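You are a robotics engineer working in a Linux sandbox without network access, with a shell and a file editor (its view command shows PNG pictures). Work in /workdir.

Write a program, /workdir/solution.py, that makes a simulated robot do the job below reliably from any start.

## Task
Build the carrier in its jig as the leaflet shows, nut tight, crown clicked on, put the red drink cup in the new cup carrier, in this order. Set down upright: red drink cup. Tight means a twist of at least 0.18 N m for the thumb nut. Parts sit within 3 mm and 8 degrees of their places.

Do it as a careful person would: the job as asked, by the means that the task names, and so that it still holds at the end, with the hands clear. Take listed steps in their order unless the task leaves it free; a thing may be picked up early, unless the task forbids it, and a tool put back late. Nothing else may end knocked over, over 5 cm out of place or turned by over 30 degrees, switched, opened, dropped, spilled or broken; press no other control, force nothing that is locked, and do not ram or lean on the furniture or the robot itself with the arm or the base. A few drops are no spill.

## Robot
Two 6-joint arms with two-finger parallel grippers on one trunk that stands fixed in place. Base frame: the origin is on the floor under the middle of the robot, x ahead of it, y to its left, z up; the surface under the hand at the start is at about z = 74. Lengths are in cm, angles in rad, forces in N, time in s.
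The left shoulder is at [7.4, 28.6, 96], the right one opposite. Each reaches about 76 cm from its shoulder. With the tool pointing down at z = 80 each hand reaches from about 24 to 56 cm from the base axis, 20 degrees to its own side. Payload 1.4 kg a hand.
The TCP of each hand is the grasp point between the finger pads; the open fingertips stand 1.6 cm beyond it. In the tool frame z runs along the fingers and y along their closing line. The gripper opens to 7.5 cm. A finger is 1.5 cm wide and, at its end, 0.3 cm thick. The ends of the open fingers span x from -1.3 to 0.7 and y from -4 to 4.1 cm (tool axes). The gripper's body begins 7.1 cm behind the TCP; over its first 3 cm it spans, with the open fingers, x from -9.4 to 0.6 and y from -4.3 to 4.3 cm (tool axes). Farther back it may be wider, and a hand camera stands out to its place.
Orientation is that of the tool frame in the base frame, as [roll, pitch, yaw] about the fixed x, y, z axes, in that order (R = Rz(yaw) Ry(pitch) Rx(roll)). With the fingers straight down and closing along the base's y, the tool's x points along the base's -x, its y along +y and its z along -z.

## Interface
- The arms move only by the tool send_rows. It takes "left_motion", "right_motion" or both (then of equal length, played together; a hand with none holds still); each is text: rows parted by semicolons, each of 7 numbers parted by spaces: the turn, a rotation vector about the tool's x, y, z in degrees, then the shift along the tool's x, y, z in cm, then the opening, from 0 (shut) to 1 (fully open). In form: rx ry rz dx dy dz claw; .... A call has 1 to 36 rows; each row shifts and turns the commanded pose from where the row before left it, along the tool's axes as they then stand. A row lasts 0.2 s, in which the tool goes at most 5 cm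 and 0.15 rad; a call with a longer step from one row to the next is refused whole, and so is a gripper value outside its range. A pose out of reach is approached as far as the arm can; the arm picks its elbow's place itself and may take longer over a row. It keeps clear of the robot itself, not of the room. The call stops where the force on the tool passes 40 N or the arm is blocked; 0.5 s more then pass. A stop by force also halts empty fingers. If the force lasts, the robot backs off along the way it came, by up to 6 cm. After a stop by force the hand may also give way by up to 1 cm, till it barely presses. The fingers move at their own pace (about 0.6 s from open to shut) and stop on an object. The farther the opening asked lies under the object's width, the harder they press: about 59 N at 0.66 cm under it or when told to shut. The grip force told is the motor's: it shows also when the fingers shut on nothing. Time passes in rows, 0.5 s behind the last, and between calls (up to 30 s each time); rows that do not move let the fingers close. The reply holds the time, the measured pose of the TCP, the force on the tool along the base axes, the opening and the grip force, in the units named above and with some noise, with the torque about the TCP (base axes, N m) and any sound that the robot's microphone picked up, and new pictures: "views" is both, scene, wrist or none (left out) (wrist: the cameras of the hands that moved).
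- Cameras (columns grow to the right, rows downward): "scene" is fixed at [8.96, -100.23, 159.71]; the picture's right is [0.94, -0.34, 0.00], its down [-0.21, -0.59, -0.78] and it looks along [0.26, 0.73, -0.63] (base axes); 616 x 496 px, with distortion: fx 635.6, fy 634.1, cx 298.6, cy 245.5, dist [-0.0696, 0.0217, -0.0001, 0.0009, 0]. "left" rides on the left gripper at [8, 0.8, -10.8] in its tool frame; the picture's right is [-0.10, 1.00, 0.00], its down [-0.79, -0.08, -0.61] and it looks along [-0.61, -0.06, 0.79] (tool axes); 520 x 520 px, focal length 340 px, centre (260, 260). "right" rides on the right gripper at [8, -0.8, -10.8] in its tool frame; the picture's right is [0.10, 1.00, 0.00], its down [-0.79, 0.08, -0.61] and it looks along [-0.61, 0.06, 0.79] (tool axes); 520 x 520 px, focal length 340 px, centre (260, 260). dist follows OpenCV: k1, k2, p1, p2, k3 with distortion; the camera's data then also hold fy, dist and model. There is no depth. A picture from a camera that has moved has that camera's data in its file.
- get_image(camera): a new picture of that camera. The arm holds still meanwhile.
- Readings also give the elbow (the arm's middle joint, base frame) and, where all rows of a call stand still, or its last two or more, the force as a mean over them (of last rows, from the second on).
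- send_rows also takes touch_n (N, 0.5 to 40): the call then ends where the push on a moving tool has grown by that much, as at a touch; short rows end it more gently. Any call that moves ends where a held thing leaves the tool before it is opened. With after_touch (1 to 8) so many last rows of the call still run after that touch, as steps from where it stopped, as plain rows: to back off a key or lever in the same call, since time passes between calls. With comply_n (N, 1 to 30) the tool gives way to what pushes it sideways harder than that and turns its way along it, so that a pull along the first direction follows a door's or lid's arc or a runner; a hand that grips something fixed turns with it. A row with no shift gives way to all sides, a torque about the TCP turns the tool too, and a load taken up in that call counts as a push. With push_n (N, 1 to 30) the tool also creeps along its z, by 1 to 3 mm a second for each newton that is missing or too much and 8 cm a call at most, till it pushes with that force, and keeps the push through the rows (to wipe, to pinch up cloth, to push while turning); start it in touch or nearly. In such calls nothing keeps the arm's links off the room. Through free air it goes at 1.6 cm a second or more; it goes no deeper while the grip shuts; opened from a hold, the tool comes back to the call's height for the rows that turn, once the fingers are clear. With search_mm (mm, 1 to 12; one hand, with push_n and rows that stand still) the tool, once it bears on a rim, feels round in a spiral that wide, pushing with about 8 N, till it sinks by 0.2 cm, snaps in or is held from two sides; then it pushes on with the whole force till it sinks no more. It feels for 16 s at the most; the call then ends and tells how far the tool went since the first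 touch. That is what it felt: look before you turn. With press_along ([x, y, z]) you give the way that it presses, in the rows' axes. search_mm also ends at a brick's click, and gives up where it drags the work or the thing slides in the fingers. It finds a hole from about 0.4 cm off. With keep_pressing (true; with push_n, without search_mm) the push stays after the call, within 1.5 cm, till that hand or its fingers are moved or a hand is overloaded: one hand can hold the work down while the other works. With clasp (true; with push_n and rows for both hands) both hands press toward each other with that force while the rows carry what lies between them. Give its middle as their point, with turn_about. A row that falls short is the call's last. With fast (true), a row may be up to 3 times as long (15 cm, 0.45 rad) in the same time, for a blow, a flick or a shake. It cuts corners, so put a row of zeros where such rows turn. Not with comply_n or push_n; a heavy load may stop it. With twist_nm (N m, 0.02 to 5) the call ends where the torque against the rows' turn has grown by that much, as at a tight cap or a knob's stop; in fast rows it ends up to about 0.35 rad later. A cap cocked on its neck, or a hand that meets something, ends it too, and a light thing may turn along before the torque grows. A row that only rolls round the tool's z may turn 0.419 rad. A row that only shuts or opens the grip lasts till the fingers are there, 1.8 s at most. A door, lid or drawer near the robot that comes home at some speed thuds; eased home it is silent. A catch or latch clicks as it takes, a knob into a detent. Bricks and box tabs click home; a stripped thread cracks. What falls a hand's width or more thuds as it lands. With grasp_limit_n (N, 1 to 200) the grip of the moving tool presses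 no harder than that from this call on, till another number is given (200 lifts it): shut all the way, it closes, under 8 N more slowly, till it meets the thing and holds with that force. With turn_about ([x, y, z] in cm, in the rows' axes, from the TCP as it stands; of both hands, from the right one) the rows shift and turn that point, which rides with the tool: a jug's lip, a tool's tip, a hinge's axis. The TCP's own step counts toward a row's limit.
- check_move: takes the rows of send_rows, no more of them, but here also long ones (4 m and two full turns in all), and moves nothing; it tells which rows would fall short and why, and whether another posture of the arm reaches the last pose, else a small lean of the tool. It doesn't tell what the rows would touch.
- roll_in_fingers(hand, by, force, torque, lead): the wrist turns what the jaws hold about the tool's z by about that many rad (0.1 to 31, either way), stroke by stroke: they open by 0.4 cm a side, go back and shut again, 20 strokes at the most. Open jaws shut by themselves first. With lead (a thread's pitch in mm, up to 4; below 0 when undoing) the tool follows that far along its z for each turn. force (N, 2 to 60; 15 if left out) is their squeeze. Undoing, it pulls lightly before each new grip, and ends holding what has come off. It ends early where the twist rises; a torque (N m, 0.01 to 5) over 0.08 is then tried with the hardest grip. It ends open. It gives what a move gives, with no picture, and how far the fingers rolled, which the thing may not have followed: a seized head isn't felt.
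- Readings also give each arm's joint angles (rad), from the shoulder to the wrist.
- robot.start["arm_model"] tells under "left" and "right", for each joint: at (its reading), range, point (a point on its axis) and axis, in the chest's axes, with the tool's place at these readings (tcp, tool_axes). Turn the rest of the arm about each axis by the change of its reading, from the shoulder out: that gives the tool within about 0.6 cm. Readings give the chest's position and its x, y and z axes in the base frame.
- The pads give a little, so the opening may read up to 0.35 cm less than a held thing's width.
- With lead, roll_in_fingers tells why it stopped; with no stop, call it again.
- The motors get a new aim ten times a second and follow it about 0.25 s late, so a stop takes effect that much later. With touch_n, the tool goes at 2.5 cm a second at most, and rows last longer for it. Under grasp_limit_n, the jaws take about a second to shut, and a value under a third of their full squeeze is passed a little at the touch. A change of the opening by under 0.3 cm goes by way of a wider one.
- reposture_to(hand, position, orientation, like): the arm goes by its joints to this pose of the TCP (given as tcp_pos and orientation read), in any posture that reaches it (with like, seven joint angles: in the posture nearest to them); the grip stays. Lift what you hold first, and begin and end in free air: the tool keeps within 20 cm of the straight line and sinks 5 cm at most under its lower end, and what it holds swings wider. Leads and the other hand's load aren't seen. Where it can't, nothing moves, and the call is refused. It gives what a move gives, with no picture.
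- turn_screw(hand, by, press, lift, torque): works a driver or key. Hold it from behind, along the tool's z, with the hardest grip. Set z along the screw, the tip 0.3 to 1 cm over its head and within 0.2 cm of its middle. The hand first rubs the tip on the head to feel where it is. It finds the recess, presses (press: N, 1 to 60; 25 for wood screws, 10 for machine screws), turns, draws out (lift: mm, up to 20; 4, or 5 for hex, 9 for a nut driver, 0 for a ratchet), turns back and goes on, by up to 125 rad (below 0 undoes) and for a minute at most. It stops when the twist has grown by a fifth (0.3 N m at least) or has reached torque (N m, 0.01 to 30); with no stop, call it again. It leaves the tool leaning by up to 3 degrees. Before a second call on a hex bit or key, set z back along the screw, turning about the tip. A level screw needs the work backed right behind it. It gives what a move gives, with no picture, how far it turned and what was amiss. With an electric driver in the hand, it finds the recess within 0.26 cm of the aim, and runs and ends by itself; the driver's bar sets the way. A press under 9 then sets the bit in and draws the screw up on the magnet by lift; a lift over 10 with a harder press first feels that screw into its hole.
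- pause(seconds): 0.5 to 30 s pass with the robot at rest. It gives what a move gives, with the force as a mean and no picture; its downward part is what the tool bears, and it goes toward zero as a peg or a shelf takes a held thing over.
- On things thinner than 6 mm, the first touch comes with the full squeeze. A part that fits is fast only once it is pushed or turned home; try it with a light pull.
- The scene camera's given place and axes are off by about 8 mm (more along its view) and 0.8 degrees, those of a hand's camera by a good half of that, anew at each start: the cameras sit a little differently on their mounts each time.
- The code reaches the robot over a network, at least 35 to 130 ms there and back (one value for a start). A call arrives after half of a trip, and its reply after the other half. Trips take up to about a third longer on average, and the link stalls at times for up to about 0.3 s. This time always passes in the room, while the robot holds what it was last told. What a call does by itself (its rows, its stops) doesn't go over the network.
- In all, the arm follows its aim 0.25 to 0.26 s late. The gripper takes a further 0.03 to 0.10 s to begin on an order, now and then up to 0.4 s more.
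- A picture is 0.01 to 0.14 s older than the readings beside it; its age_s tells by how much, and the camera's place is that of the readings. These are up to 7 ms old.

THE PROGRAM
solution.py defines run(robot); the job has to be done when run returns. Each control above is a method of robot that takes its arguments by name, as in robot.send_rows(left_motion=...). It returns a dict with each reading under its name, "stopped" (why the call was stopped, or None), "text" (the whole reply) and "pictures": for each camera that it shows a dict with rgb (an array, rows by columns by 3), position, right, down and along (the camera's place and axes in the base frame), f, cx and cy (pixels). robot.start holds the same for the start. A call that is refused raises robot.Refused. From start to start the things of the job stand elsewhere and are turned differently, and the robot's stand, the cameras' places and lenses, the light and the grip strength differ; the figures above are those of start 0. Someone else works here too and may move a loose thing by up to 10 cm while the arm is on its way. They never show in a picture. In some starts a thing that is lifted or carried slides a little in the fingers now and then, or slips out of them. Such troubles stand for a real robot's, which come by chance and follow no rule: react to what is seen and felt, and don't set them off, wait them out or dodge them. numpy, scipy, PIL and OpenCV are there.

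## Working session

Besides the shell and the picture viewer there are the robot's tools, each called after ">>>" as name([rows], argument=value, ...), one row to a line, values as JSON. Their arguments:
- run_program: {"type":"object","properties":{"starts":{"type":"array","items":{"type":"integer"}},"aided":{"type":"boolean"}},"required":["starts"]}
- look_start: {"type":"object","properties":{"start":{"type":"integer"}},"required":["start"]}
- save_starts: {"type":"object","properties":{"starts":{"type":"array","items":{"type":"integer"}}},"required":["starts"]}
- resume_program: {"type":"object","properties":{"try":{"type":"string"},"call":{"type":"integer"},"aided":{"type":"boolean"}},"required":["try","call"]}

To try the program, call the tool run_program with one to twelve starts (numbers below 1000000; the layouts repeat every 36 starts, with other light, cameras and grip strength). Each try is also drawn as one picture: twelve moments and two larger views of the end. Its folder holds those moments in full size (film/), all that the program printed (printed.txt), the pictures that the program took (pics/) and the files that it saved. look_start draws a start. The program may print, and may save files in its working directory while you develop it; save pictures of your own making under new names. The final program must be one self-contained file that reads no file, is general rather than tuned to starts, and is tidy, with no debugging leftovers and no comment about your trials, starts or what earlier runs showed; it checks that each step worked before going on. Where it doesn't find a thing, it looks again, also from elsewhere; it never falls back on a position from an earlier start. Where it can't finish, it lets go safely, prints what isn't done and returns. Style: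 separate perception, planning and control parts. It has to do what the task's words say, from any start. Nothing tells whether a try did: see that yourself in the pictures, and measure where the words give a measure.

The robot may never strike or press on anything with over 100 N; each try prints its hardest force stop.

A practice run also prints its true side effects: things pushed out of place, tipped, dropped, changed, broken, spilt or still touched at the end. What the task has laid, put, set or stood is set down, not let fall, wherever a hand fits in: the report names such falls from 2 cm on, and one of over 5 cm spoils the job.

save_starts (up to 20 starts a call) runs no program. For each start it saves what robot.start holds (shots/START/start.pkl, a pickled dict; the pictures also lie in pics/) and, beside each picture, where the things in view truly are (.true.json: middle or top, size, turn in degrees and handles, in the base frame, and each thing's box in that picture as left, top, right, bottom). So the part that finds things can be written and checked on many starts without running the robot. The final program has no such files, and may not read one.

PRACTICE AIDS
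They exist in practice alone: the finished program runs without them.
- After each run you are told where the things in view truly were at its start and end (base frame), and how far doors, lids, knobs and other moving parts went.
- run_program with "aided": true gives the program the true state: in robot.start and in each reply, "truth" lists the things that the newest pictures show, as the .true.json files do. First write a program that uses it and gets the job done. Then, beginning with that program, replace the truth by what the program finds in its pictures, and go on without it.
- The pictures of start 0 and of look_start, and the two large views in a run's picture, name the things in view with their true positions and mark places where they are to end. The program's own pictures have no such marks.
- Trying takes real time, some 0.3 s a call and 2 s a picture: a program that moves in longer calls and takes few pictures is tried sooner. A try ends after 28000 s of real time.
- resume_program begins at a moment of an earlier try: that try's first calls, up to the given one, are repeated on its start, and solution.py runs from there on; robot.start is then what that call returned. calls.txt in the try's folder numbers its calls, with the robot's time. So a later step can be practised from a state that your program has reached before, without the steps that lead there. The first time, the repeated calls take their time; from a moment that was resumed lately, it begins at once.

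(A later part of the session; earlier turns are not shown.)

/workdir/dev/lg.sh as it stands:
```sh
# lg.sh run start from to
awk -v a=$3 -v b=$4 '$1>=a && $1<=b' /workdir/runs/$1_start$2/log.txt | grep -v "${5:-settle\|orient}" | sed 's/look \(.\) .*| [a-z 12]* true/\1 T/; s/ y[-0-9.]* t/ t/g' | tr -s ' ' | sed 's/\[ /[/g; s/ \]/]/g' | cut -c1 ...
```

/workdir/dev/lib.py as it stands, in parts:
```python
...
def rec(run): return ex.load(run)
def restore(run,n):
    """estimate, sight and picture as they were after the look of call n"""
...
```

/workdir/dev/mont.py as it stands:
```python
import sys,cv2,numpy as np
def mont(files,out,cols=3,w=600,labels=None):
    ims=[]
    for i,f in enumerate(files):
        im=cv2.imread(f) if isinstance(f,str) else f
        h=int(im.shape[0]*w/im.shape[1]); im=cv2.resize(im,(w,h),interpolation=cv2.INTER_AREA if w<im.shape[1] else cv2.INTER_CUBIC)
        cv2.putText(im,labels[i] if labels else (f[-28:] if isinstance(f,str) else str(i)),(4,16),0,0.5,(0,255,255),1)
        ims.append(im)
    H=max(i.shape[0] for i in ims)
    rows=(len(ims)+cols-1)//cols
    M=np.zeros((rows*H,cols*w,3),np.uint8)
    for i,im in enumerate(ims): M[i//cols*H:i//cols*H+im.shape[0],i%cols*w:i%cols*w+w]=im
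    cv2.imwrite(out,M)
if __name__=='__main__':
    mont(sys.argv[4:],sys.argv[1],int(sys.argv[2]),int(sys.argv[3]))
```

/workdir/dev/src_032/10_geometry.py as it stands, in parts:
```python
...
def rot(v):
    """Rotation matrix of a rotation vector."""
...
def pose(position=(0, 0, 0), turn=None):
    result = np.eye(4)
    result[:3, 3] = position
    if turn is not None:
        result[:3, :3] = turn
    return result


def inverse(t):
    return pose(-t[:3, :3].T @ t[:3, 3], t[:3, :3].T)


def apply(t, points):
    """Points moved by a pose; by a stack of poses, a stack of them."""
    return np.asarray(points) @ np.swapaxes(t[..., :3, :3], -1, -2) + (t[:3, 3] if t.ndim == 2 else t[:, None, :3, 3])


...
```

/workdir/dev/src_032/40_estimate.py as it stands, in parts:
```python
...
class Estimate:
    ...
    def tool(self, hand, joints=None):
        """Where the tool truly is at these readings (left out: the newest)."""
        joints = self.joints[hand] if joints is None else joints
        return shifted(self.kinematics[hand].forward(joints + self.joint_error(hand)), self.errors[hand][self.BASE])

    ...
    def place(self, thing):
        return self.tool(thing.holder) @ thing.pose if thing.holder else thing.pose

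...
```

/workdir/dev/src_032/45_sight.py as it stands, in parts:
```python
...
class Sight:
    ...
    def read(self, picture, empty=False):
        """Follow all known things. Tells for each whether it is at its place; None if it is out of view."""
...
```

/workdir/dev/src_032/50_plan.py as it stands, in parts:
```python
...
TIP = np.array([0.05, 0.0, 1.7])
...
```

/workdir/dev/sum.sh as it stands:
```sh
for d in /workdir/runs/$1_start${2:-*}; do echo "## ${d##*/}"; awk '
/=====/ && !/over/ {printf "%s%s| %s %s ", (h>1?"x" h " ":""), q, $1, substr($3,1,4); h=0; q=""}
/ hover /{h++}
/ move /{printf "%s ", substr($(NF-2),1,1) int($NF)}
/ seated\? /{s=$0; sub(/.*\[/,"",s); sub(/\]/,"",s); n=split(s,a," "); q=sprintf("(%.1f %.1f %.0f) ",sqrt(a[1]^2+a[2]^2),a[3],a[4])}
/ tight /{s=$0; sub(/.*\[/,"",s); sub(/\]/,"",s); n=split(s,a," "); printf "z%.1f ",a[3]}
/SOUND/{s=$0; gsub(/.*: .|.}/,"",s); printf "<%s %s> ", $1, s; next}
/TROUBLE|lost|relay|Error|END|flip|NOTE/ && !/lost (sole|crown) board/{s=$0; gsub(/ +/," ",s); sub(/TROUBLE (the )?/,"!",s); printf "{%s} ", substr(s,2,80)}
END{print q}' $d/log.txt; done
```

>>> run_program(starts=[23,24,27,28,29,32,34,35,2,0,1,5], aided=true)

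```text
start 23: the program ran to its end; ended at 1919 s after 1186 calls; force stops 0; side effects: none; picture: runs/032_start23/film.png
truly, at the start (base frame, cm): carrier jig middle [54.5, 10.0, 74.8], turned -90.0 degrees; carrier sole middle [58.5, 39.8, 77.7], turned -89.0 degrees; ballast weight middle [46.3, 39.0, 75.7], turned -89.0 degrees; sensor magnet middle [37.5, 21.8, 75.0], turned -172.0 degrees; sensor magnet middle [37.7, 37.7, 75.0], turned 92.0 degrees; carrier shell middle [59.3, 26.0, 77.2], turned -89.0 degrees; washer middle [45.5, -5.0, 76.2], turned -90.0 degrees; thumb nut middle [40.1, 12.5, 74.8], turned -118.0 degrees; carrier crown middle [42.0, -24.0, 75.8], turned 125.0 degrees; red drink cup middle [66.8, -30.5, 78.1], turned 24.0 degrees; new cup carrier top [42.0, -24.0, 76.6], turned 125.0 degrees; crown parts board middle [52.5, -8.5, 75.0], turned -90.0 degrees; sole parts board middle [53.9, 32.7, 74.6], turned -89.0 degrees
truly, at the end (base frame, cm): carrier jig middle [54.5, 10.0, 74.8], turned -90.0 degrees; carrier sole middle [53.7, 10.8, 78.1], turned 130.0 degrees; carrier shell middle [54.4, 11.2, 78.0], turned 105.0 degrees; washer middle [54.3, 11.2, 78.7], turned -3.0 degrees; thumb nut middle [54.3, 11.3, 79.7], turned 91.0 degrees; carrier crown middle [42.0, -24.0, 75.8], turned 125.0 degrees; red drink cup middle [66.8, -30.5, 78.1], turned 24.0 degrees; new cup carrier top [42.0, -24.0, 76.6], turned 125.0 degrees; sole parts board middle [53.9, 32.7, 74.6], turned -89.0 degrees
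Not done: nut, crown, cup (the nut is not as it was).

start 24: the program ran to its end; ended at 393 s after 221 calls; force stops 0; side effects: none; picture: runs/032_start24/film.png
truly, at the start (base frame, cm): carrier jig middle [54.5, 5.0, 74.8], turned -90.0 degrees; carrier sole middle [64.0, 35.6, 77.7], turned -110.0 degrees; ballast weight middle [52.3, 39.4, 75.7], turned -110.0 degrees; sensor magnet middle [42.3, 9.5, 75.0], turned 71.0 degrees; sensor magnet middle [36.9, 22.0, 75.0], turned -20.0 degrees; carrier shell middle [59.6, 22.6, 77.2], turned -110.0 degrees; washer middle [41.2, -11.6, 76.2], turned -85.0 degrees; thumb nut middle [34.2, -8.7, 74.8], turned 102.0 degrees; carrier crown middle [53.7, -14.0, 77.0], turned -175.0 degrees; red drink cup middle [56.2, -32.4, 78.1], turned 51.0 degrees; new cup carrier top [53.7, -14.0, 77.8], turned -175.0 degrees; crown parts board middle [48.5, -14.5, 75.0], turned -85.0 degrees; sole parts board middle [57.1, 30.7, 74.6], turned -110.0 degrees
truly, at the end (base frame, cm): carrier jig middle [54.5, 5.0, 74.8], turned -90.0 degrees; carrier sole middle [55.3, 4.9, 77.7], turned -90.0 degrees; ballast weight middle [54.6, 4.9, 76.1], turned 90.0 degrees; sensor magnet middle [45.7, 7.7, 74.8], turned 41.0 degrees; sensor magnet middle [36.9, 22.0, 75.0], turned -20.0 degrees; carrier shell middle [58.2, 24.3, 77.2], turned -91.0 degrees; washer middle [41.2, -11.6, 76.2], turned -85.0 degrees; thumb nut middle [34.2, -8.7, 74.8], turned 102.0 degrees; carrier crown middle [53.7, -14.0, 77.0], turned -175.0 degrees; red drink cup middle [56.2, -32.4, 78.1], turned 51.0 degrees; new cup carrier top [53.7, -14.0, 77.8], turned -175.0 degrees; sole parts board middle [57.1, 30.7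, 74.6], turned -110.0 degrees
Not done: magnet 1, magnet 2, shell, washer, nut, crown, cup (no grip stands the magnet 1 up).

start 27: the program ran to its end; ended at 1240 s after 730 calls; force stops 0; side effects: none; picture: runs/032_start27/film.png
truly, at the start (base frame, cm): carrier jig middle [44.5, 5.0, 74.8], turned -90.0 degrees; carrier sole middle [51.1, 39.4, 77.7], turned -79.0 degrees; ballast weight middle [39.2, 36.5, 75.7], turned -79.0 degrees; sensor magnet middle [30.5, 41.8, 75.0], turned -179.0 degrees; sensor magnet middle [26.9, 16.0, 75.0], turned 62.0 degrees; carrier shell middle [54.2, 25.9, 77.2], turned -79.0 degrees; washer middle [41.8, -8.8, 76.2], turned -98.0 degrees; thumb nut middle [25.1, -6.5, 74.8], turned -150.0 degrees; carrier crown middle [59.2, -25.2, 76.6], turned -30.0 degrees; red drink cup middle [42.2, -30.1, 78.1], turned 5.0 degrees; new cup carrier top [59.3, -25.3, 77.4], turned -30.0 degrees; crown parts board middle [48.2, -13.3, 75.0], turned -98.0 degrees; sole parts board middle [47.8, 31.6, 74.6], turned -79.0 degrees
truly, at the end (base frame, cm): carrier jig middle [44.5, 5.0, 74.8], turned -90.0 degrees; carrier shell middle [44.5, 5.1, 77.6], turned -122.0 degrees; carrier crown middle [44.5, 5.1, 80.0], turned 12.0 degrees; red drink cup middle [44.3, 5.4, 85.0], turned 70.0 degrees; new cup carrier top [44.5, 5.1, 80.8], turned 12.0 degrees; crown parts board middle [48.2, -13.3, 75.0], turned -98.0 degrees; sole parts board middle [47.8, 31.6, 74.6], turned -79.0 degrees

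start 28: the program ran to its end; ended at 2681 s after 1424 calls; force stops 0; side effects: spilled 169 ml or g; cc cup was dropped, not set down; something was spilt; picture: runs/032_start28/film.png
truly, at the start (base frame, cm): carrier jig middle [44.5, 5.0, 74.8], turned -90.0 degrees; carrier sole middle [47.9, 39.7, 77.7], turned -78.0 degrees; ballast weight middle [36.0, 36.6, 75.7], turned -78.0 degrees; sensor magnet middle [27.2, 36.1, 75.0], turned 111.0 degrees; sensor magnet middle [28.3, 4.6, 75.0], turned 156.0 degrees; carrier shell middle [51.3, 26.3, 77.2], turned -78.0 degrees; washer middle [37.5, -9.6, 76.2], turned -85.0 degrees; thumb nut middle [27.2, -17.0, 74.8], turned 156.0 degrees; carrier crown middle [52.5, -14.6, 77.0], turned 33.0 degrees; red drink cup middle [41.1, -29.4, 78.1], turned -131.0 degrees; new cup carrier top [52.5, -14.6, 77.8], turned 33.0 degrees; crown parts board middle [44.8, -12.5, 75.0], turned -85.0 degrees; sole parts board middle [44.7, 31.9, 74.6], turned -78.0 degrees
truly, at the end (base frame, cm): carrier jig middle [44.5, 5.0, 74.8], turned -90.0 degrees; carrier shell middle [44.5, 5.1, 77.6], turned -111.0 degrees; carrier crown middle [44.5, 5.1, 80.0], turned 51.0 degrees; red drink cup middle [30.4, 14.5, 77.3], turned -114.0 degrees; sole parts board middle [44.7, 31.9, 74.6], turned -78.0 degrees
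Not done: cup (the cup is nowhere to be seen).

start 29: the program ran to its end; ended at 1127 s after 660 calls; force stops 0; side effects: none; picture: runs/032_start29/film.png
truly, at the start (base frame, cm): carrier jig middle [44.5, 10.0, 74.8], turned -90.0 degrees; carrier sole middle [48.4, 42.5, 77.7], turned -80.0 degrees; ballast weight middle [36.4, 39.8, 75.7], turned -80.0 degrees; sensor magnet middle [31.2, 9.1, 75.0], turned 141.0 degrees; sensor magnet middle [27.3, 7.4, 75.0], turned 38.0 degrees; carrier shell middle [51.2, 29.0, 77.2], turned -80.0 degrees; washer middle [39.8, -3.5, 76.2], turned -95.0 degrees; thumb nut middle [47.3, -6.8, 76.0], turned 48.0 degrees; carrier crown middle [51.3, -23.4, 75.8], turned -123.0 degrees; red drink cup middle [36.6, -32.2, 78.1], turned -180.0 degrees; new cup carrier top [51.3, -23.4, 76.6], turned -123.0 degrees; crown parts board middle [46.4, -7.5, 75.0], turned -95.0 degrees; sole parts board middle [44.9, 34.7, 74.6], turned -80.0 degrees
truly, at the end (base frame, cm): carrier jig middle [44.5, 10.0, 74.8], turned -90.0 degrees; carrier shell middle [44.6, 10.1, 77.6], turned -112.0 degrees; carrier crown middle [44.6, 10.1, 80.0], turned -63.0 degrees; red drink cup middle [44.5, 10.0, 85.0], turned -91.0 degrees; new cup carrier top [44.6, 10.1, 80.8], turned -63.0 degrees; crown parts board middle [46.4, -7.5, 75.0], turned -95.0 degrees; sole parts board middle [44.9, 34.7, 74.6], turned -80.0 degrees

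start 32: the program ran to its end; ended at 917 s after 539 calls; force stops 0; side effects: none; picture: runs/032_start32/film.png
truly, at the start (base frame, cm): carrier jig middle [54.5, 5.0, 74.8], turned -90.0 degrees; carrier sole middle [61.3, 37.6, 77.7], turned -94.0 degrees; ballast weight middle [49.0, 38.0, 75.7], turned -94.0 degrees; sensor magnet middle [35.9, 2.8, 75.0], turned -173.0 degrees; sensor magnet middle [40.6, 14.1, 75.0], turned -109.0 degrees; carrier shell middle [60.7, 23.8, 77.2], turned -94.0 degrees; washer middle [47.3, -9.3, 76.2], turned -98.0 degrees; thumb nut middle [43.9, -21.7, 74.8], turned 24.0 degrees; carrier crown middle [61.1, -21.7, 77.0], turned -89.0 degrees; red drink cup middle [52.4, -36.8, 78.1], turned -49.0 degrees; new cup carrier top [61.1, -21.7, 77.8], turned -89.0 degrees; crown parts board middle [53.7, -13.7, 75.0], turned -98.0 degrees; sole parts board middle [56.0, 31.0, 74.6], turned -94.0 degrees
truly, at the end (base frame, cm): carrier jig middle [54.5, 5.0, 74.8], turned -90.0 degrees; carrier sole middle [55.3, 5.0, 77.7], turned -91.0 degrees; ballast weight middle [54.6, 5.0, 76.1], turned -91.0 degrees; carrier shell middle [68.6, 16.0, 76.6], turned -127.0 degrees; washer middle [47.3, -9.3, 76.2], turned -98.0 degrees; thumb nut middle [43.9, -21.7, 74.8], turned 24.0 degrees; carrier crown middle [61.1, -21.7, 77.0], turned -89.0 degrees; red drink cup middle [52.4, -36.8, 78.1], turned -49.0 degrees; new cup carrier top [61.1, -21.7, 77.8], turned -89.0 degrees; sole parts board middle [56.0, 31.0, 74.6], turned -94.0 degrees
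Not done: shell, washer, nut, crown, cup (the shell is not as it was).

start 34: the program ran to its end; ended at 1737 s after 1055 calls; force stops 0; side effects: none; picture: runs/032_start34/film.png
truly, at the start (base frame, cm): carrier jig middle [49.5, 5.0, 74.8], turned -90.0 degrees; carrier sole middle [55.8, 40.5, 77.7], turned -77.0 degrees; ballast weight middle [43.9, 37.3, 75.7], turned -77.0 degrees; sensor magnet middle [34.0, 12.6, 75.0], turned -106.0 degrees; sensor magnet middle [33.1, 23.9, 75.0], turned -118.0 degrees; carrier shell middle [59.3, 27.2, 77.2], turned -77.0 degrees; washer middle [37.2, -13.1, 76.2], turned -75.0 degrees; thumb nut middle [43.3, -29.2, 74.8], turned 0.0 degrees; carrier crown middle [58.4, -13.3, 76.7], turned 44.0 degrees; red drink cup middle [55.7, -32.4, 78.1], turned -120.0 degrees; new cup carrier top [58.6, -13.3, 77.5], turned 44.0 degrees; crown parts board middle [44.8, -14.8, 75.0], turned -75.0 degrees; sole parts board middle [52.7, 32.6, 74.6], turned -77.0 degrees
truly, at the end (base frame, cm): carrier jig middle [49.5, 5.0, 74.8], turned -90.0 degrees; carrier sole middle [50.3, 4.8, 77.9], turned -101.0 degrees; carrier shell middle [49.6, 4.8, 77.8], turned -161.0 degrees; carrier crown middle [49.5, 4.8, 80.2], turned 38.0 degrees; red drink cup middle [49.6, 5.0, 85.1], turned -113.0 degrees; new cup carrier top [49.5, 4.9, 81.0], turned 38.0 degrees; crown parts board middle [44.8, -14.7, 75.0], turned -75.0 degrees; sole parts board middle [52.7, 32.6, 74.6], turned -77.0 degrees

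start 35: the program ran to its end; ended at 1411 s after 825 calls; force stops 0; side effects: none; picture: runs/032_start35/film.png
truly, at the start (base frame, cm): carrier jig middle [49.5, -5.0, 74.8], turned -90.0 degrees; carrier sole middle [51.3, 26.1, 77.7], turned -84.0 degrees; ballast weight middle [39.1, 24.4, 75.7], turned -84.0 degrees; sensor magnet middle [36.7, -9.4, 75.0], turned 81.0 degrees; carrier shell middle [53.0, 12.4, 77.2], turned -84.0 degrees; washer middle [40.4, -19.9, 76.2], turned -91.0 degrees; thumb nut middle [56.8, -34.8, 74.8], turned 80.0 degrees; carrier crown middle [58.0, -23.1, 77.0], turned 42.0 degrees; red drink cup middle [44.1, -46.1, 78.1], turned 172.0 degrees; new cup carrier top [58.0, -23.1, 77.8], turned 42.0 degrees; crown parts board middle [47.4, -23.5, 75.0], turned -91.0 degrees; sole parts board middle [47.2, 18.7, 74.6], turned -84.0 degrees
truly, at the end (base frame, cm): carrier jig middle [49.5, -5.0, 74.8], turned -90.0 degrees; carrier sole middle [50.3, -5.0, 77.7], turned -92.0 degrees; carrier shell middle [49.5, -5.0, 77.6], turned -163.0 degrees; washer middle [49.5, -4.9, 78.4], turned -116.0 degrees; thumb nut middle [49.5, -4.9, 79.4], turned 99.0 degrees; carrier crown middle [49.5, -5.0, 80.0], turned 65.0 degrees; red drink cup middle [49.6, -5.1, 85.0], turned -137.0 degrees; new cup carrier top [49.5, -5.0, 80.8], turned 65.0 degrees; crown parts board middle [47.4, -23.5, 75.0], turned -91.0 degrees; sole parts board middle [47.2, 18.7, 74.6], turned -84.0 degrees

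start 2: the program ran to its end; ended at 1170 s after 700 calls; force stops 0; side effects: none; picture: runs/032_start2/film.png
truly, at the start (base frame, cm): carrier jig middle [44.5, 10.0, 74.8], turned -90.0 degrees; carrier sole middle [56.5, 43.2, 77.7], turned -95.0 degrees; ballast weight middle [44.2, 43.8, 75.7], turned -95.0 degrees; sensor magnet middle [29.6, 29.3, 75.0], turned 112.0 degrees; sensor magnet middle [29.0, 11.3, 75.0], turned 95.0 degrees; carrier shell middle [55.7, 29.4, 77.2], turned -95.0 degrees; washer middle [39.2, -5.2, 76.2], turned -89.0 degrees; thumb nut middle [28.1, 3.1, 74.8], turned -161.0 degrees; carrier crown middle [49.0, -9.4, 77.0], turned -6.0 degrees; red drink cup middle [33.1, -23.3, 78.1], turned 51.0 degrees; new cup carrier top [49.0, -9.4, 77.8], turned -6.0 degrees; crown parts board middle [46.3, -8.5, 75.0], turned -89.0 degrees; sole parts board middle [51.1, 36.6, 74.6], turned -95.0 degrees
truly, at the end (base frame, cm): carrier jig middle [44.5, 10.0, 74.8], turned -90.0 degrees; carrier sole middle [45.3, 10.1, 77.7], turned -92.0 degrees; carrier shell middle [44.5, 10.1, 77.6], turned -122.0 degrees; carrier crown middle [44.5, 10.1, 80.0], turned 27.0 degrees; red drink cup middle [44.4, 9.9, 85.0], turned 35.0 degrees; new cup carrier top [44.5, 10.1, 80.8], turned 27.0 degrees; crown parts board middle [46.3, -8.5, 75.0], turned -89.0 degrees; sole parts board middle [51.1, 36.6, 74.6], turned -95.0 degrees

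start 0: the program ran to its end; ended at 1295 s after 765 calls; force stops 0; side effects: none; picture: runs/032_start0/film.png
truly, at the start (base frame, cm): carrier jig middle [39.5, 0.0, 74.8], turned -90.0 degrees; carrier sole middle [48.9, 32.0, 77.7], turned -93.0 degrees; ballast weight middle [36.6, 32.1, 75.7], turned -93.0 degrees; sensor magnet middle [23.9, 16.4, 75.0], turned 127.0 degrees; sensor magnet middle [29.2, 7.1, 75.0], turned -147.0 degrees; carrier shell middle [48.6, 18.2, 77.2], turned -93.0 degrees; washer middle [38.4, -15.3, 76.2], turned -92.0 degrees; thumb nut middle [27.9, -33.0, 74.8], turned 20.0 degrees; carrier crown middle [47.3, -21.2, 77.0], turned -162.0 degrees; red drink cup middle [42.2, -36.3, 78.1], turned -87.0 degrees; new cup carrier top [47.3, -21.2, 77.8], turned -162.0 degrees; crown parts board middle [45.3, -19.1, 75.0], turned -92.0 degrees; sole parts board middle [43.8, 25.2, 74.6], turned -93.0 degrees
truly, at the end (base frame, cm): carrier jig middle [39.5, 0.0, 74.8], turned -90.0 degrees; carrier sole middle [40.3, 0.1, 77.7], turned -92.0 degrees; carrier shell middle [39.5, 0.0, 77.6], turned -120.0 degrees; washer middle [39.5, 0.0, 78.4], turned -68.0 degrees; thumb nut middle [39.5, 0.1, 79.4], turned 83.0 degrees; carrier crown middle [39.5, 0.0, 80.0], turned -143.0 degrees; red drink cup middle [39.3, 0.3, 85.0], turned -22.0 degrees; new cup carrier top [39.5, 0.0, 80.8], turned -143.0 degrees; crown parts board middle [45.3, -19.1, 75.0], turned -92.0 degrees; sole parts board middle [43.8, 25.2, 74.6], turned -93.0 degrees

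start 1: the program ran to its end; ended at 1168 s after 717 calls; force stops 0; side effects: none; picture: runs/032_start1/film.png
truly, at the start (base frame, cm): carrier jig middle [44.5, 10.0, 74.8], turned -90.0 degrees; carrier sole middle [53.7, 44.6, 77.7], turned -105.0 degrees; ballast weight middle [41.8, 47.3, 75.7], turned -105.0 degrees; sensor magnet middle [30.3, 14.8, 75.0], turned 28.0 degrees; sensor magnet middle [28.6, 28.7, 75.0], turned -100.0 degrees; carrier shell middle [50.5, 31.2, 77.2], turned -105.0 degrees; washer middle [37.5, -6.6, 76.2], turned -85.0 degrees; thumb nut middle [29.2, 6.7, 74.8], turned -139.0 degrees; carrier crown middle [52.1, -8.2, 77.0], turned -77.0 degrees; red drink cup middle [42.5, -26.3, 78.1], turned -169.0 degrees; new cup carrier top [52.1, -8.2, 77.8], turned -77.0 degrees; crown parts board middle [44.8, -9.5, 75.0], turned -85.0 degrees; sole parts board middle [47.3, 39.1, 74.6], turned -105.0 degrees
truly, at the end (base frame, cm): carrier jig middle [44.5, 10.0, 74.8], turned -90.0 degrees; carrier shell middle [44.5, 10.1, 77.6], turned -140.0 degrees; carrier crown middle [44.5, 10.1, 80.0], turned -37.0 degrees; red drink cup middle [44.4, 10.5, 85.0], turned -106.0 degrees; new cup carrier top [44.5, 10.1, 80.8], turned -37.0 degrees; crown parts board middle [44.8, -9.5, 75.0], turned -85.0 degrees; sole parts board middle [47.3, 39.1, 74.6], turned -105.0 degrees

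start 5: the program ran to its end; ended at 1248 s after 768 calls; force stops 0; side effects: none; picture: runs/032_start5/film.png
truly, at the start (base frame, cm): carrier jig middle [49.5, 5.0, 74.8], turned -90.0 degrees; carrier sole middle [55.2, 36.1, 77.7], turned -91.0 degrees; ballast weight middle [42.9, 35.7, 75.7], turned -91.0 degrees; sensor magnet middle [30.9, 37.3, 75.0], turned -141.0 degrees; sensor magnet middle [33.5, 17.9, 75.0], turned -136.0 degrees; carrier shell middle [55.5, 22.3, 77.2], turned -91.0 degrees; washer middle [44.0, -9.3, 76.2], turned -99.0 degrees; thumb nut middle [32.0, -11.5, 74.8], turned -47.0 degrees; carrier crown middle [61.7, -17.2, 77.0], turned 141.0 degrees; red drink cup middle [49.0, -33.1, 78.1], turned 155.0 degrees; new cup carrier top [61.7, -17.2, 77.8], turned 141.0 degrees; crown parts board middle [50.4, -13.9, 75.0], turned -99.0 degrees; sole parts board middle [50.3, 29.1, 74.6], turned -91.0 degrees
truly, at the end (base frame, cm): carrier jig middle [49.5, 5.0, 74.8], turned -90.0 degrees; carrier sole middle [50.3, 5.1, 77.7], turned -92.0 degrees; carrier shell middle [49.5, 5.1, 77.6], turned -101.0 degrees; carrier crown middle [49.5, 5.1, 80.0], turned 171.0 degrees; red drink cup middle [49.1, 5.3, 85.0], turned -143.0 degrees; crown parts board middle [50.4, -13.9, 75.0], turned -99.0 degrees; sole parts board middle [50.3, 29.1, 74.6], turned -91.0 degrees; carrier leaflet middle [80.4, 14.7, 87.3], turned -105.0 degrees
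Not done: cup (a pose is out of reach).
```

```bash
cd /workdir; bash dev/sum.sh 032 | sed 's/stopped in row [0-9]* (\(left\|right\) hand): the held thing left the tool[^}]*/LEFT/g; s/(1 is at[^}]*//g' | cut -c1-1500
```

```text
## 032_start0
| 20 sole l3 {26 !sole is not as it was} l3 (0.8 0.2 0) | 60 ball l3 x2 (0.5 0.2 0) | 108 magn l3 x2 (0.3 0.2 1) | 169 magn r8 {192 !magnet 2 sits badly in the fingers} r8 (1.0 1.8 1) | 256 shel l3 (1.1 -1.3 0) | 312 wash r3 (1.4 0.4 1) | 350 nut r3 (1.0 7.2 1) | 397 tigh | 663 crow r19 x3 (0.9 0.9 0) | 723 clic <727 snap> (0.2 -0.1 0) | 731 cup r45 {765 END clock 1294 real 1933} (1.2 0.2 0) 
## 032_start1
| 20 sole l8 (0.6 0.4 0) | 54 ball l3 (0.9 0.1 1) | 89 magn l3 x2 (0.4 -0.5 1) | 144 magn l3 (1.6 2.7 1) | 186 shel l3 x2 (0.8 -0.4 0) | 238 wash l3 (0.0 0.2 0) | 270 nut l3 (0.6 5.7 0) | 307 tigh | 588 crow r19 x4 (0.3 1.7 0) | 662 clic <667 snap> (0.1 0.1 0) | 671 cup r45 {717 END clock 1168 real 1722} (2.7 0.2 0) 
## 032_start2
| 20 sole l13 (0.3 0.5 0) | 58 ball l3 (0.6 0.3 0) | 98 magn l3 (0.3 -0.7 1) | 135 magn l3 {140 !magnet 2 is not as it was} l3 (1.1 1.5 0) | 179 shel l3 {201 !LEFT} l3 (0.3 -0.0 0) | 252 wash l3 (0.7 1.0 0) | 295 nut l3 (0.3 6.2 0) | 332 tigh | 613 crow l19 <652 snap> (0.5 -0.4 0) | 657 clic (0.2 -0.1 0) | 665 cup r45 {700 END clock 1170 real 1760} (1.5 0.0 0) 
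## 032_start23
| 20 sole l13 x2 (0.3 0.5 0) | 72 ball l8 (0.9 0.8 0) | 112 magn l18 (0.3 -0.7 1) | 149 magn l3 (0.7 -0.1 1) | 196 shel l8 x2 (0.3 -0.0 0) | 249 wash l13 (0.6 1.6 0) | 281 nut l13 (0.2 7.5 1) | 323 tigh {536 !fingers missed the nut} l13 {541 !nut is not as it was} l8 l8 l8 l18 l18 l8 l18 l18 l18 l18 l18 l18 l18 l18 {186 END clock 1919 real 3250} (7.9 6.0 0) 
## 032_start24
| 20 sole l28 x2 (0.4 0.4 0) | 77 ball {77 relay left [40.7 12. 74. ] 7.04 None} l7 (0.4 -0.6 1) | 154 magn {154 !no grip stands the magnet 1 up} {158 !no grip stands the magnet 1 up} {162 !no grip stands the magnet 1 up} {166 !no grip stands the magnet 1 up} {170 !no grip stands the magnet 1 up} {176 !no grip stands the magnet 1 up} {180 !no grip stands the magnet 1 up} {184 !no grip stands the magnet 1 up} {188 !no grip stands the magnet 1 up} {192 !no grip stands the magnet 1 up} {196 !no grip stands the magnet 1 up} {202 !no grip stands the magnet 1 up} {206 !no grip stands the magnet 1 up} {210 !no grip stands the magnet 1 up} {214 !no grip stands the magnet 1 up} {218 !no grip stands the magnet 1 up} {221 END clock 393 real 441} (96.8 -4.3 89) 
## 032_start27
| 20 sole {20 relay any left 3.13} {24 lost sole} {24 !sole is not as it was} l3 (0.5 0.6 0) | 63 ball l3 {68 !ballast is not as it was} l3 x2 (0.7 0.2 0) | 123 magn l3 (0.5 0.3 0) | 165 magn l3 x3 (0.7 1.1 0) | 233 shel l3 (0.8 -0.1 0) | 272 wash r13 (0.5 0.0 0) | 320 nut l8 (0.6 6.1 0) | 358 tigh | 631 crow r19 (0.5 1.4 0) | 676 clic <681 snap> (0.1 0.2 0) | 685 cup r45 {730 END clock 1240 real 1824} (2.2 0.0 0) 
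## 032_start28
| 20 sole l3 {26 !sole is not as it was} l3 x2 (0.4 0.5 0) | 73 ball l3 (0.7 0.5 1) | 108 magn l3 (0.3 0.3 1) | 155 magn l3 (0.3 0.2 0) | 197 shel l3 (0.7 0.1 0) | 252 wash l8 (0.1 0.6 0) | 289 nut l13 (1.3 7.9 1) | 331 tigh | 611 crow r19 x2 (0.5 1.4 0) | 655 clic <659 snap> (0.2 -0.1 0) | 664 cup r45 {749 !cup is nowhere to be seen} {797 !cup is nowhere to be seen} {845 !cup is nowhere to be seen} {893 !cup is nowhere to be seen} {941 !cup is nowhere to be seen} {989 !cup is nowhere to be seen} {037 !cup is nowhere to be seen} {085 !cup is nowhere to be seen} {133 !cup is nowhere to be seen} {181 !cup is nowhere to be seen} {229 !cup is nowhere to be seen} {277 !cup is nowhere to be seen} {325 !cup is nowhere to be seen} {373 !cup is nowhere to be seen} {421 !cup is nowhere to be seen} {424 END clock 2681 real 6090} (347.8 -68.2 0) 
## 032_start29
{13 lost crown} | 22 sole l3 (1.0 0.6 0) | 55 ball l3 (0.8 0.5 0) | 90 magn l3 (0.7 -0.1 1) | 132 magn l3 (0.4 0.3 1) | 179 shel l3 (0.5 0.2 0) | 213 wash l3 (0.3 0.1 0) | 250 nut l18 (1.9 8.7 1) | 287 tigh | 565 crow r19 (0.5 1.8 0) | 605 clic <609 snap> (0.2 0.1 0) | 614 cup r45 {660 END clock 1127 real 1774} (0.9 0.0 0) 
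## 032_start32
| 20 sole l23 (0.4 0.1 1) | 59 ball l17 (0.8 0.1 1) | 100 magn l23 x2 (1.8 1.2 2) | 170 magn r28 x2 (1.2 0.3 1) | 231 shel {231 relay any left 6.8} {251 !shell is not as it was} {255 relay any left 7.4} {270 !shell is not as it was} {274 relay any left 7.38} {294 !shell is not as it was} {298 relay any left 7.4} {313 !shell is not as it was} {317 relay any left 7.4} {332 !shell is not as it was} {336 relay any left 7.39} {350 !shell is not as it was} {354 relay any left 7.39} {367 !shell is not as it was} {371 relay any left 7.4} {386 !shell is not as it was} {390 relay any left 7.38} {405 !shell is not as it was} {409 relay any left 7.4} {424 !shell is not as it was} {428 relay any left 7.39} {443 !shell is not as it was} {447 relay any left 7.38} {461 !shell is not as it was} {465 relay any left 7.39} {480 !shell is not as it was} {484 relay any left 7.39} {499 !shell is not as it was} {503 relay any left 7.38} {518 !shell is not as it was} {522 relay any left 7.41} {536 !shell is not as it was} {539 END clock 917 real 1107} (179.5 -9.6 7) 
## 032_start34
{20 lost nut} | 20 sole l8 x7 (0.3 0.5 0) | 107 ball l3 (0.6 0.4 1) | 146 magn l3 (1.4 1.6 1) | 178 magn l13 (0.7 0.4 3) | 215 shel l8 x2 (0.7 0.8 1) | 267 wash l13 (0.8 0.9 1) | 305 nut r23 (1.6 8.5 2) | 343 tigh | 629 crow r20 (0.7 1.1 0) | 675 clic <680 snap> (0.1 -0.2 0) | 684 cup r45 {958 !cup does not go in} l45 {004 !fingers do not get down to the cup} r45 {055 END clock 1737 real 2926} (1.5 0.1 0) 
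## 032_start35
| 20 sole l28 (0.5 0.9 0) | 54 ball l28 (0.8 0.8 1) | 90 magn r13 x2 (1.6 0.8 2) | 146 magn r3 x2 (1.3 0.5 2) | 202 shel l18 x2 (0.3 0.1 0) | 251 wash r8 (0.7 0.8 0) | 294 nut r13 (0.6 6.6 1) | 327 tigh | 614 crow r19 x4 (0.6 0.8 0) | 702 clic <705 snap> (0.3 -0.1 0) | 710 cup r45 r45 r45 {825 END clock 1411 real 2014} (0.7 0.1 0) 
## 032_start5
| 20 sole l8 x2 (0.3 0.4 0) | 61 ball l3 (0.4 0.4 0) | 106 magn l8 x3 (1.3 1.2 1) | 174 magn l3 (0.6 -0.4 0) | 221 shel l8 (1.2 0.5 0) | 271 wash l18 x2 (0.3 1.1 0) | 321 nut l8 (0.8 6.1 1) | 363 tigh | 643 crow r20 (0.9 0.8 0) | 688 clic <692 snap> (0.4 -0.4 0) | 697 cup r45 l45 {748 !cup is not as it was} {749 !a pose is out of reach} {750 !a pose is out of reach} {751 !a pose is out of reach} {752 !a pose is out of reach} {753 !a pose is out of reach} {754 !a pose is out of reach} {755 !a pose is out of reach} {756 !a pose is out of reach} {757 !a pose is out of reach} {758 !a pose is out of reach} {759 !a pose is out of reach} {760 !a pose is out of reach} {761 !a pose is out of reach} {762 !a pose is out of reach} {768 END clock 1248 real 1763} (3.1 2.0 4) 
```

```bash
cd /workdir; bash dev/lg.sh 032 28 664 712 | cut -c1-140; echo; bash dev/lg.sh 032 5 718 752 | cut -c1-140
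```

```text
 664 l T [0. 0.1 6.] t0 est [0.05 0.07 6.] t0.3
 664 clicked [0.2 -0.07 -0.06] 0.26
 664 seated? crown [0.21 0.04 -0.06] 0.24 0.0
 664 ===== cup clock 1125 real 1671
 664 seated? cup [-144.38 -316.44 -68.24] 0.04 0.0
 664 seated? cup [-144.38 -316.44 -68.24] 0.04 0.0
 664 move cup right 7.96 45.0
 667 r T [-3.4 -34.4 4.1] t0 est [-3.08 -34.57 4.08] t0.1
 669 r T [-3.4 -34.4 4.1] t0 est [-3.09 -34.56 4.08] t0.1
 671 r T [-3.4 -34.4 4.1] t0 est [-3.09 -34.56 4.08] t0.1
 675 creep [0.49 0.43 2.54]
 677 r T [-3.4 -34.4 4.1] t0 est [-3.1 -34.55 4.08] t0.1
 677 before grip [-0.63 2.26 1.56] [0. -0.5 1.3]
 678 gripped 6.66 [-1. -1.2 1.9]
 679 r T [-3.5 -34.4 4.1] t0 est [-3.15 -34.49 4.07] t0.5
 681 r T [-3.5 -34.3 6.] t0 est [-3.13 -34.46 6.02] t0.6
 683 r T [-0.5 -0.4 13.9] t3 est [-0.42 -0.38 13.86] t3.1
 685 r T [0. -0.1 12.5] t2 est [-0.02 -0.11 12.51] t1.5
 685 ===== over cup clock 1169 real 1718
 687 r T [-0.1 -0.1 12.4] t2 est [-0.08 -0.09 12.37] t1.1
 691 creep [-0.87 -0.43 -4.57]
 691 hover [-0.87 -0.43 6.93] [-2.1 -0.8 0.]
 693 r T [0. 0. 11.2] t1 est [0.03 0.05 11.13] t0.4
 693 pressed [-0.3 -0.63 2.24] [-0.5 0.5 0.2]
 697 r T [0.9 -3.2 15.9] t5 est [0.02 0.06 11.13] t0.4
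 699 r T [-14.1 9.6 3.3] t83 est [-0.02 0.03 11.13] t0.4
 701 r T [-14.1 9.5 3.3] t84 est [-0.02 0.04 11.13] t0.4
 703 r T [-14.1 9.5 3.3] t84 est [-0.03 0.04 11.13] t0.4
 705 look r jig she cro sold crod 
 707 look r jig she cro sold 
 710 look l jig she cro sold crod 
 712 look l jig she cro crod 

 719 r T [-0.2 0.2 12.3] t2 est [-0.13 0.13 12.27] t1.4
 719 ===== over cup clock 1178 real 1698
 721 r T [-0.3 0.1 12.] t2 est [-0.21 0.07 12.03] t1.5
 725 creep [-2.45 1.71 -6.9]
 730 creep [-0.37 2.61 0.34]
 735 creep [-1.03 -0.44 -2.95]
 735 hover [-1.03 -0.44 8.55] [-3.2 -4.7 -0.8]
 737 r T [-0.1 0.1 11.] t1 est [0. 0.03 11.03] t0.3
 737 pressed [0.26 -1.23 1.2] [-0.5 0.3 0.5]
 741 r T [-0.4 0.3 11.] t0 est [-0.28 0.12 11.1] t4.1
 741 seated? cup [-2.69 -1.53 2.05] 4.25 0.0
 741 seated? cup [-2.69 -1.53 2.05] 4.25 0.0
 741 seated? cup [-2.69 -1.53 2.05] 4.25 0.0
 741 move cup left 8.32 45.0
 745 l T [-0.4 0.3 11.] t0 est [-0.31 0.22 11.11] t4.6
 747 l T [-0.4 0.3 11.] t0 est [-0.3 0.22 11.1] t4.6
 748 l T [-0.4 0.3 11.] t0 est [-0.3 0.22 11.1] t4.6
 748 TROUBLE the cup is not as it was
 749 TROUBLE a pose is out of reach
 750 TROUBLE a pose is out of reach
 751 TROUBLE a pose is out of reach
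 752 TROUBLE a pose is out of reach
```

View /workdir/runs/032_start28/film.png

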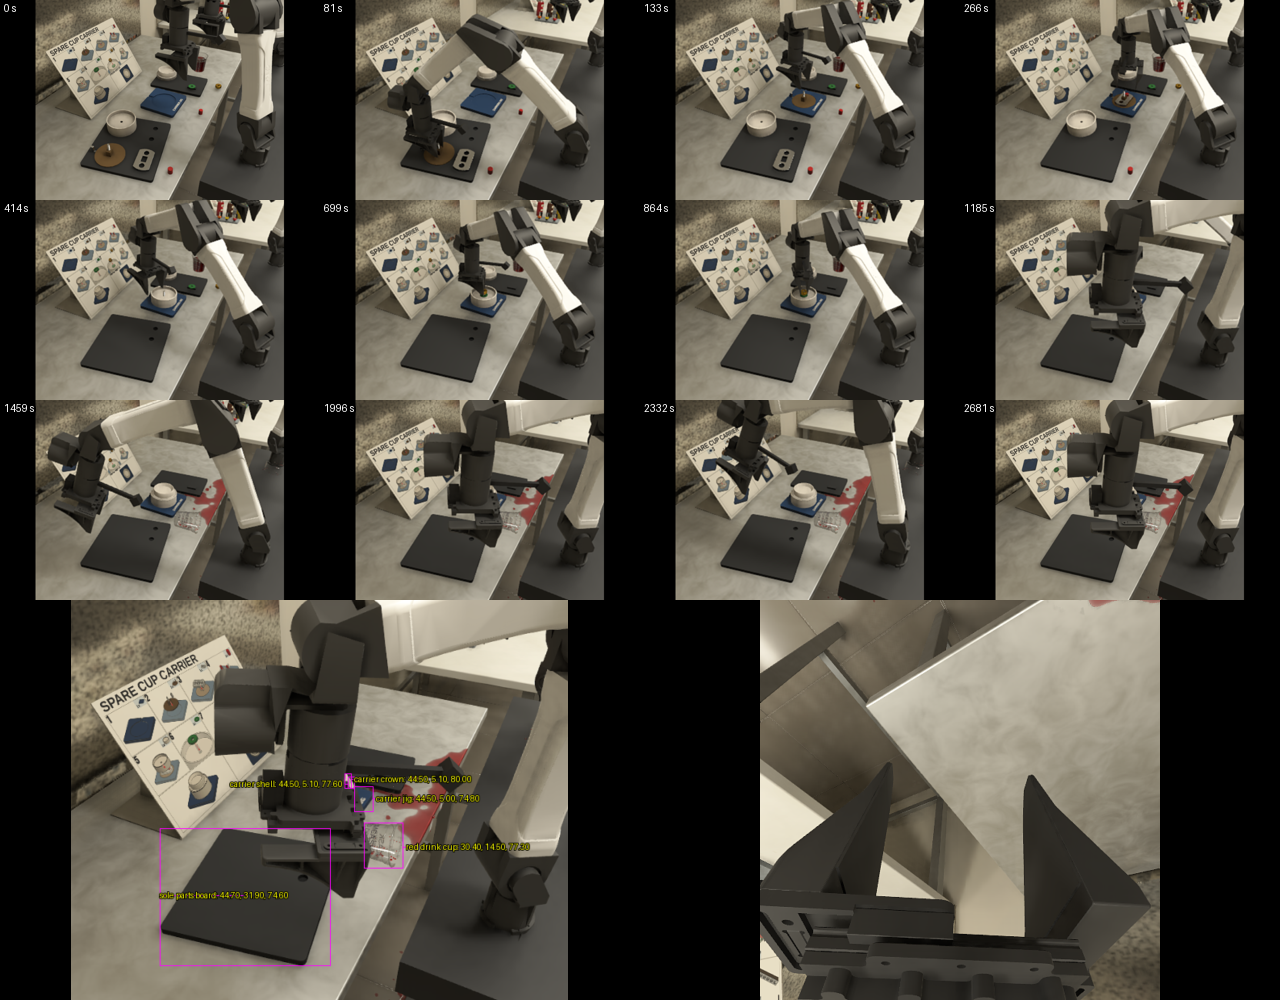

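```bash
cd /workdir/dev; cat > t_r.py <<'E'
from lib import *
run=sys.argv[1]; a,b=map(int,sys.argv[2:4]); L=rec(run)
off=0 if L[0][2]['clock']<0.01 else int(open(f'/workdir/runs/{run}/n0').read())
for k in range(a,b+1):
    n,kw,d=L[k-off]; h='left' if 'left_motion' in kw or kw.get('hand')=='left' else 'right'
    rows=kw.get(h+'_motion','').split(';')
    R=Rotation.from_euler('xyz',d[h+'_orientation']).as_matrix()
    print(k,h[0],len(rows),f"t{d['clock']:.1f}",np.array(d[h+'_tcp_pos']),'z',R[:,2],'x',R[:,0],f"w{d[h+'_width']:.2f} g{d[h+'_grip_force']:.0f}",np.array(d[h+'_force']),np.array(d[h+'_joint angles'])[[0,1,3,4,5,6]],d['stopped'] or '')
E
python3 t_r.py 032_start28 692 698; python3 t_r.py 032_start5 736 742;  python3 t_r.py 032_start29 652 659; cat ov.py | head -30
```

```text
692 r 6 t1179.1 [44.65  5.56 84.56] z [-0.25  0.62 -0.74] x [-0.23  0.71  0.67] w6.62 g7 [-0.9 -0.4 -0.1] [0.47 1.03 1.12 0.91 0.84 1.74] 
693 r 1 t1179.9 [44.65  5.55 84.54] z [-0.25  0.62 -0.74] x [-0.23  0.71  0.67] w6.62 g8 [-0.5  0.5  0.2] [0.47 1.03 1.12 0.91 0.84 1.74] 
694 r 1 t1181.2 [44.67  5.81 84.87] z [-0.25  0.64 -0.73] x [-0.23  0.69  0.69] w7.49 g0 [ 1.  -0.4  1.3] [0.47 1.03 1.12 0.9  0.82 1.74] 
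695 r 17 t1185.2 [45.86  1.3  90.91] z [-0.27  0.64 -0.72] x [-0.22  0.68  0.7 ] w7.49 g0 [ 0.7  0.3 -3.4] [0.37 0.97 0.98 1.21 0.8  1.6 ] 
696 r 7 t1187.3 [45.86  1.12 92.68] z [-0.28  0.64 -0.72] x [-0.21  0.69  0.7 ] w7.49 g0 [-0.9  1.  -3.3] [0.37 0.97 0.93 1.29 0.8  1.59] 
697 r 1 t1188.1 [45.87  1.11 92.7 ] z [-0.28  0.64 -0.72] x [-0.21  0.69  0.7 ] w7.49 g0 [-0.8  0.5 -3.8] [0.37 0.97 0.93 1.29 0.8  1.59] 
698 r 28 t1195.1 [39.99  1.79 98.17] z [ 0.26  0.2  -0.94] x [-0.69 -0.64 -0.33] w7.49 g0 [5.2 3.7 2.6] [0.76 0.66 0.93 1.22 1.61 0.01] 
736 r 6 t1199.8 [49.07  4.94 84.9 ] z [ 0.66 -0.22 -0.72] x [ 0.66 -0.29  0.69] w6.50 g11 [ 0.6  0.3 -0.1] [ 0.94  0.99  1.22  0.65  2.29 -1.92] 
737 r 1 t1200.6 [49.07  4.93 84.88] z [ 0.66 -0.22 -0.72] x [ 0.66 -0.29  0.69] w6.50 g11 [-0.5  0.3  0.5] [ 0.94  0.99  1.22  0.65  2.29 -1.92] 
738 r 1 t1202.0 [49.25  4.94 85.07] z [ 0.67 -0.22 -0.71] x [ 0.64 -0.3   0.71] w7.49 g0 [0.3 1.4 1. ] [ 0.94  0.99  1.22  0.63  2.31 -1.92] 
739 r 17 t1205.9 [44.64  6.94 92.46] z [ 0.69 -0.21 -0.69] x [ 0.62 -0.31  0.72] w7.49 g0 [ 0.6 -0.6 -1.9] [ 1.04  0.86  1.15  0.89  2.35 -1.78] 
740 r 7 t1207.9 [44.73  7.09 94.86] z [ 0.69 -0.21 -0.69] x [ 0.62 -0.32  0.72] w7.49 g0 [-0.2 -0.6 -1.9] [ 1.04  0.85  1.09  0.97  2.35 -1.78] 
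741 r 1 t1208.7 [44.72  7.1  94.88] z [ 0.69 -0.21 -0.69] x [ 0.62 -0.32  0.72] w7.49 g0 [ 0.7 -0.2 -1.9] [ 1.04  0.85  1.09  0.97  2.35 -1.78] 
742 r 36 t1217.2 [ 30.13 -44.19 100.35] z [ 0.13 -0.18 -0.98] x [-0.98  0.12 -0.15] w7.49 g0 [2.4 0.1 0.9] [-0.42  0.01  1.72  1.22  1.68 -0.3 ] 
652 r 3 t1108.3 [43.84 10.34 86.04] z [ 0.65 -0.21 -0.73] x [ 0.67 -0.31  0.68] w6.50 g11 [ 3.1  6.6 -2.8] [ 1.08  1.1   0.93  0.95  2.31 -1.72] 
653 r 7 t1110.3 [43.89 10.35 85.05] z [ 0.65 -0.22 -0.72] x [ 0.66 -0.31  0.69] w6.50 g11 [0.6 1.4 0.5] [ 1.08  1.11  0.95  0.92  2.32 -1.72] 
654 r 1 t1111.2 [43.89 10.35 85.05] z [ 0.66 -0.22 -0.72] x [ 0.66 -0.31  0.69] w6.50 g10 [0.3 1.  0.4] [ 1.08  1.11  0.95  0.92  2.32 -1.72] 
655 r 1 t1112.5 [43.96 10.26 85.18] z [ 0.66 -0.22 -0.71] x [ 0.65 -0.3   0.7 ] w7.50 g0 [-0.5 -3.1  0.9] [ 1.08  1.11  0.95  0.92  2.33 -1.72] 
656 r 17 t1116.5 [39.23 12.11 92.63] z [ 0.68 -0.22 -0.7 ] x [ 0.64 -0.31  0.71] w7.50 g0 [-1.3 -7.5 -1. ] [ 1.19  1.06  0.76  1.25  2.36 -1.58] 
657 r 7 t1118.5 [39.26 12.09 94.99] z [ 0.68 -0.22 -0.7 ] x [ 0.64 -0.31  0.71] w7.50 g0 [-0.9 -6.9 -1.6] [ 1.18  1.07  0.66  1.34  2.36 -1.58] 
658 r 1 t1119.3 [39.25 12.07 94.99] z [ 0.68 -0.22 -0.7 ] x [ 0.64 -0.31  0.71] w7.50 g0 [-1.1 -6.5 -0.2] [ 1.18  1.07  0.65  1.34  2.36 -1.58] 
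659 r 28 t1126.2 [ 36.44   3.64 105.89] z [ 0.32  0.35 -0.88] x [-0.63 -0.62 -0.47] w7.50 g0 [2.6 4.6 3.5] [0.83 0.5  0.91 1.24 1.56 0.04] 
import sys,glob
from mont import mont
run=sys.argv[1];a=sys.argv[2:]
fs=sorted(glob.glob(f'/workdir/runs/{run}/ov/*.jpg'));n=lambda f:int(f[-8:-4])
sel=[]
for x in a:
    if '-' in x: lo,hi=map(int,x.split('-'));sel+=[f for f in fs if lo<=n(f)<=hi]
    else: sel+=[f for f in fs if n(f)==int(x)]
c=min(len(sel),4 if len(sel)>6 or len(sel)==4 else 3)
mont(sel,'/workdir/dev/m1.png',c,520 if c<4 else 480,[str(n(f)) for f in sel])
```

```bash
cd /workdir/dev; python3 - <<'E'
from lib import *
ims=[]
for run,ns in (('032_start28',(677,693,697)),('032_start5',(721,737,741))):
    L=rec(run); ims.append(np.hstack([list(L[n][2]['pictures'].values())[0]['rgb'][...,::-1] for n in ns]))
    for n in ns:
        E,S,pic,d=restore(run,n); c=E['cup']; T=inverse(E.place(c))@E.tool(pic.hand)
        T=pose(turn=rot(-np.arctan2(-T[1,2],-T[0,2])*Z))@T
        print(run,n,'tip in cup',apply(T,TIP),'z',T[:3,2],'y',T[:3,1],[x for x in d['truth'] if x['name']=='red drink cup'] if n==ns[0] else '')
cv2.imwrite('m1.png',np.vstack(ims))
E
```

```text
032_start28 677 tip in cup [-1.23 -0.07  3.16] z [-0.71  0.   -0.7 ] y [-0.  1.  0.] [{'name': 'red drink cup', 'centre': [41.1, -29.4, 78.1], 'size': [7.7, 7.5, 8.2], 'yaw': -131.0, 'tilt': 0, 'foot_top_z': [74.0, 82.2]}]
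032_start28 693 tip in cup [-1.29 -0.03  3.14] z [-0.71 -0.   -0.7 ] y [ 0.  1. -0.] 
032_start28 697 tip in cup [ 3.35 -0.31 11.2 ] z [-0.74  0.   -0.68] y [ 0.02  1.   -0.02] 
032_start5 721 tip in cup [-0.89 -0.04  3.02] z [-0.71 -0.   -0.71] y [-0.  1.  0.] [{'name': 'red drink cup', 'centre': [49.2, 5.1, 86.0], 'size': [7.7, 7.5, 8.2], 'yaw': -135.0, 'tilt': 2, 'foot_top_z': [81.7, 90.3]}]
032_start5 737 tip in cup [-0.9  -0.04  3.02] z [-0.71 -0.   -0.71] y [-0.  1.  0.] 
032_start5 741 tip in cup [ 2.86 -0.24 13.04] z [-0.71 -0.   -0.71] y [ 0.08  0.99 -0.08] 
```

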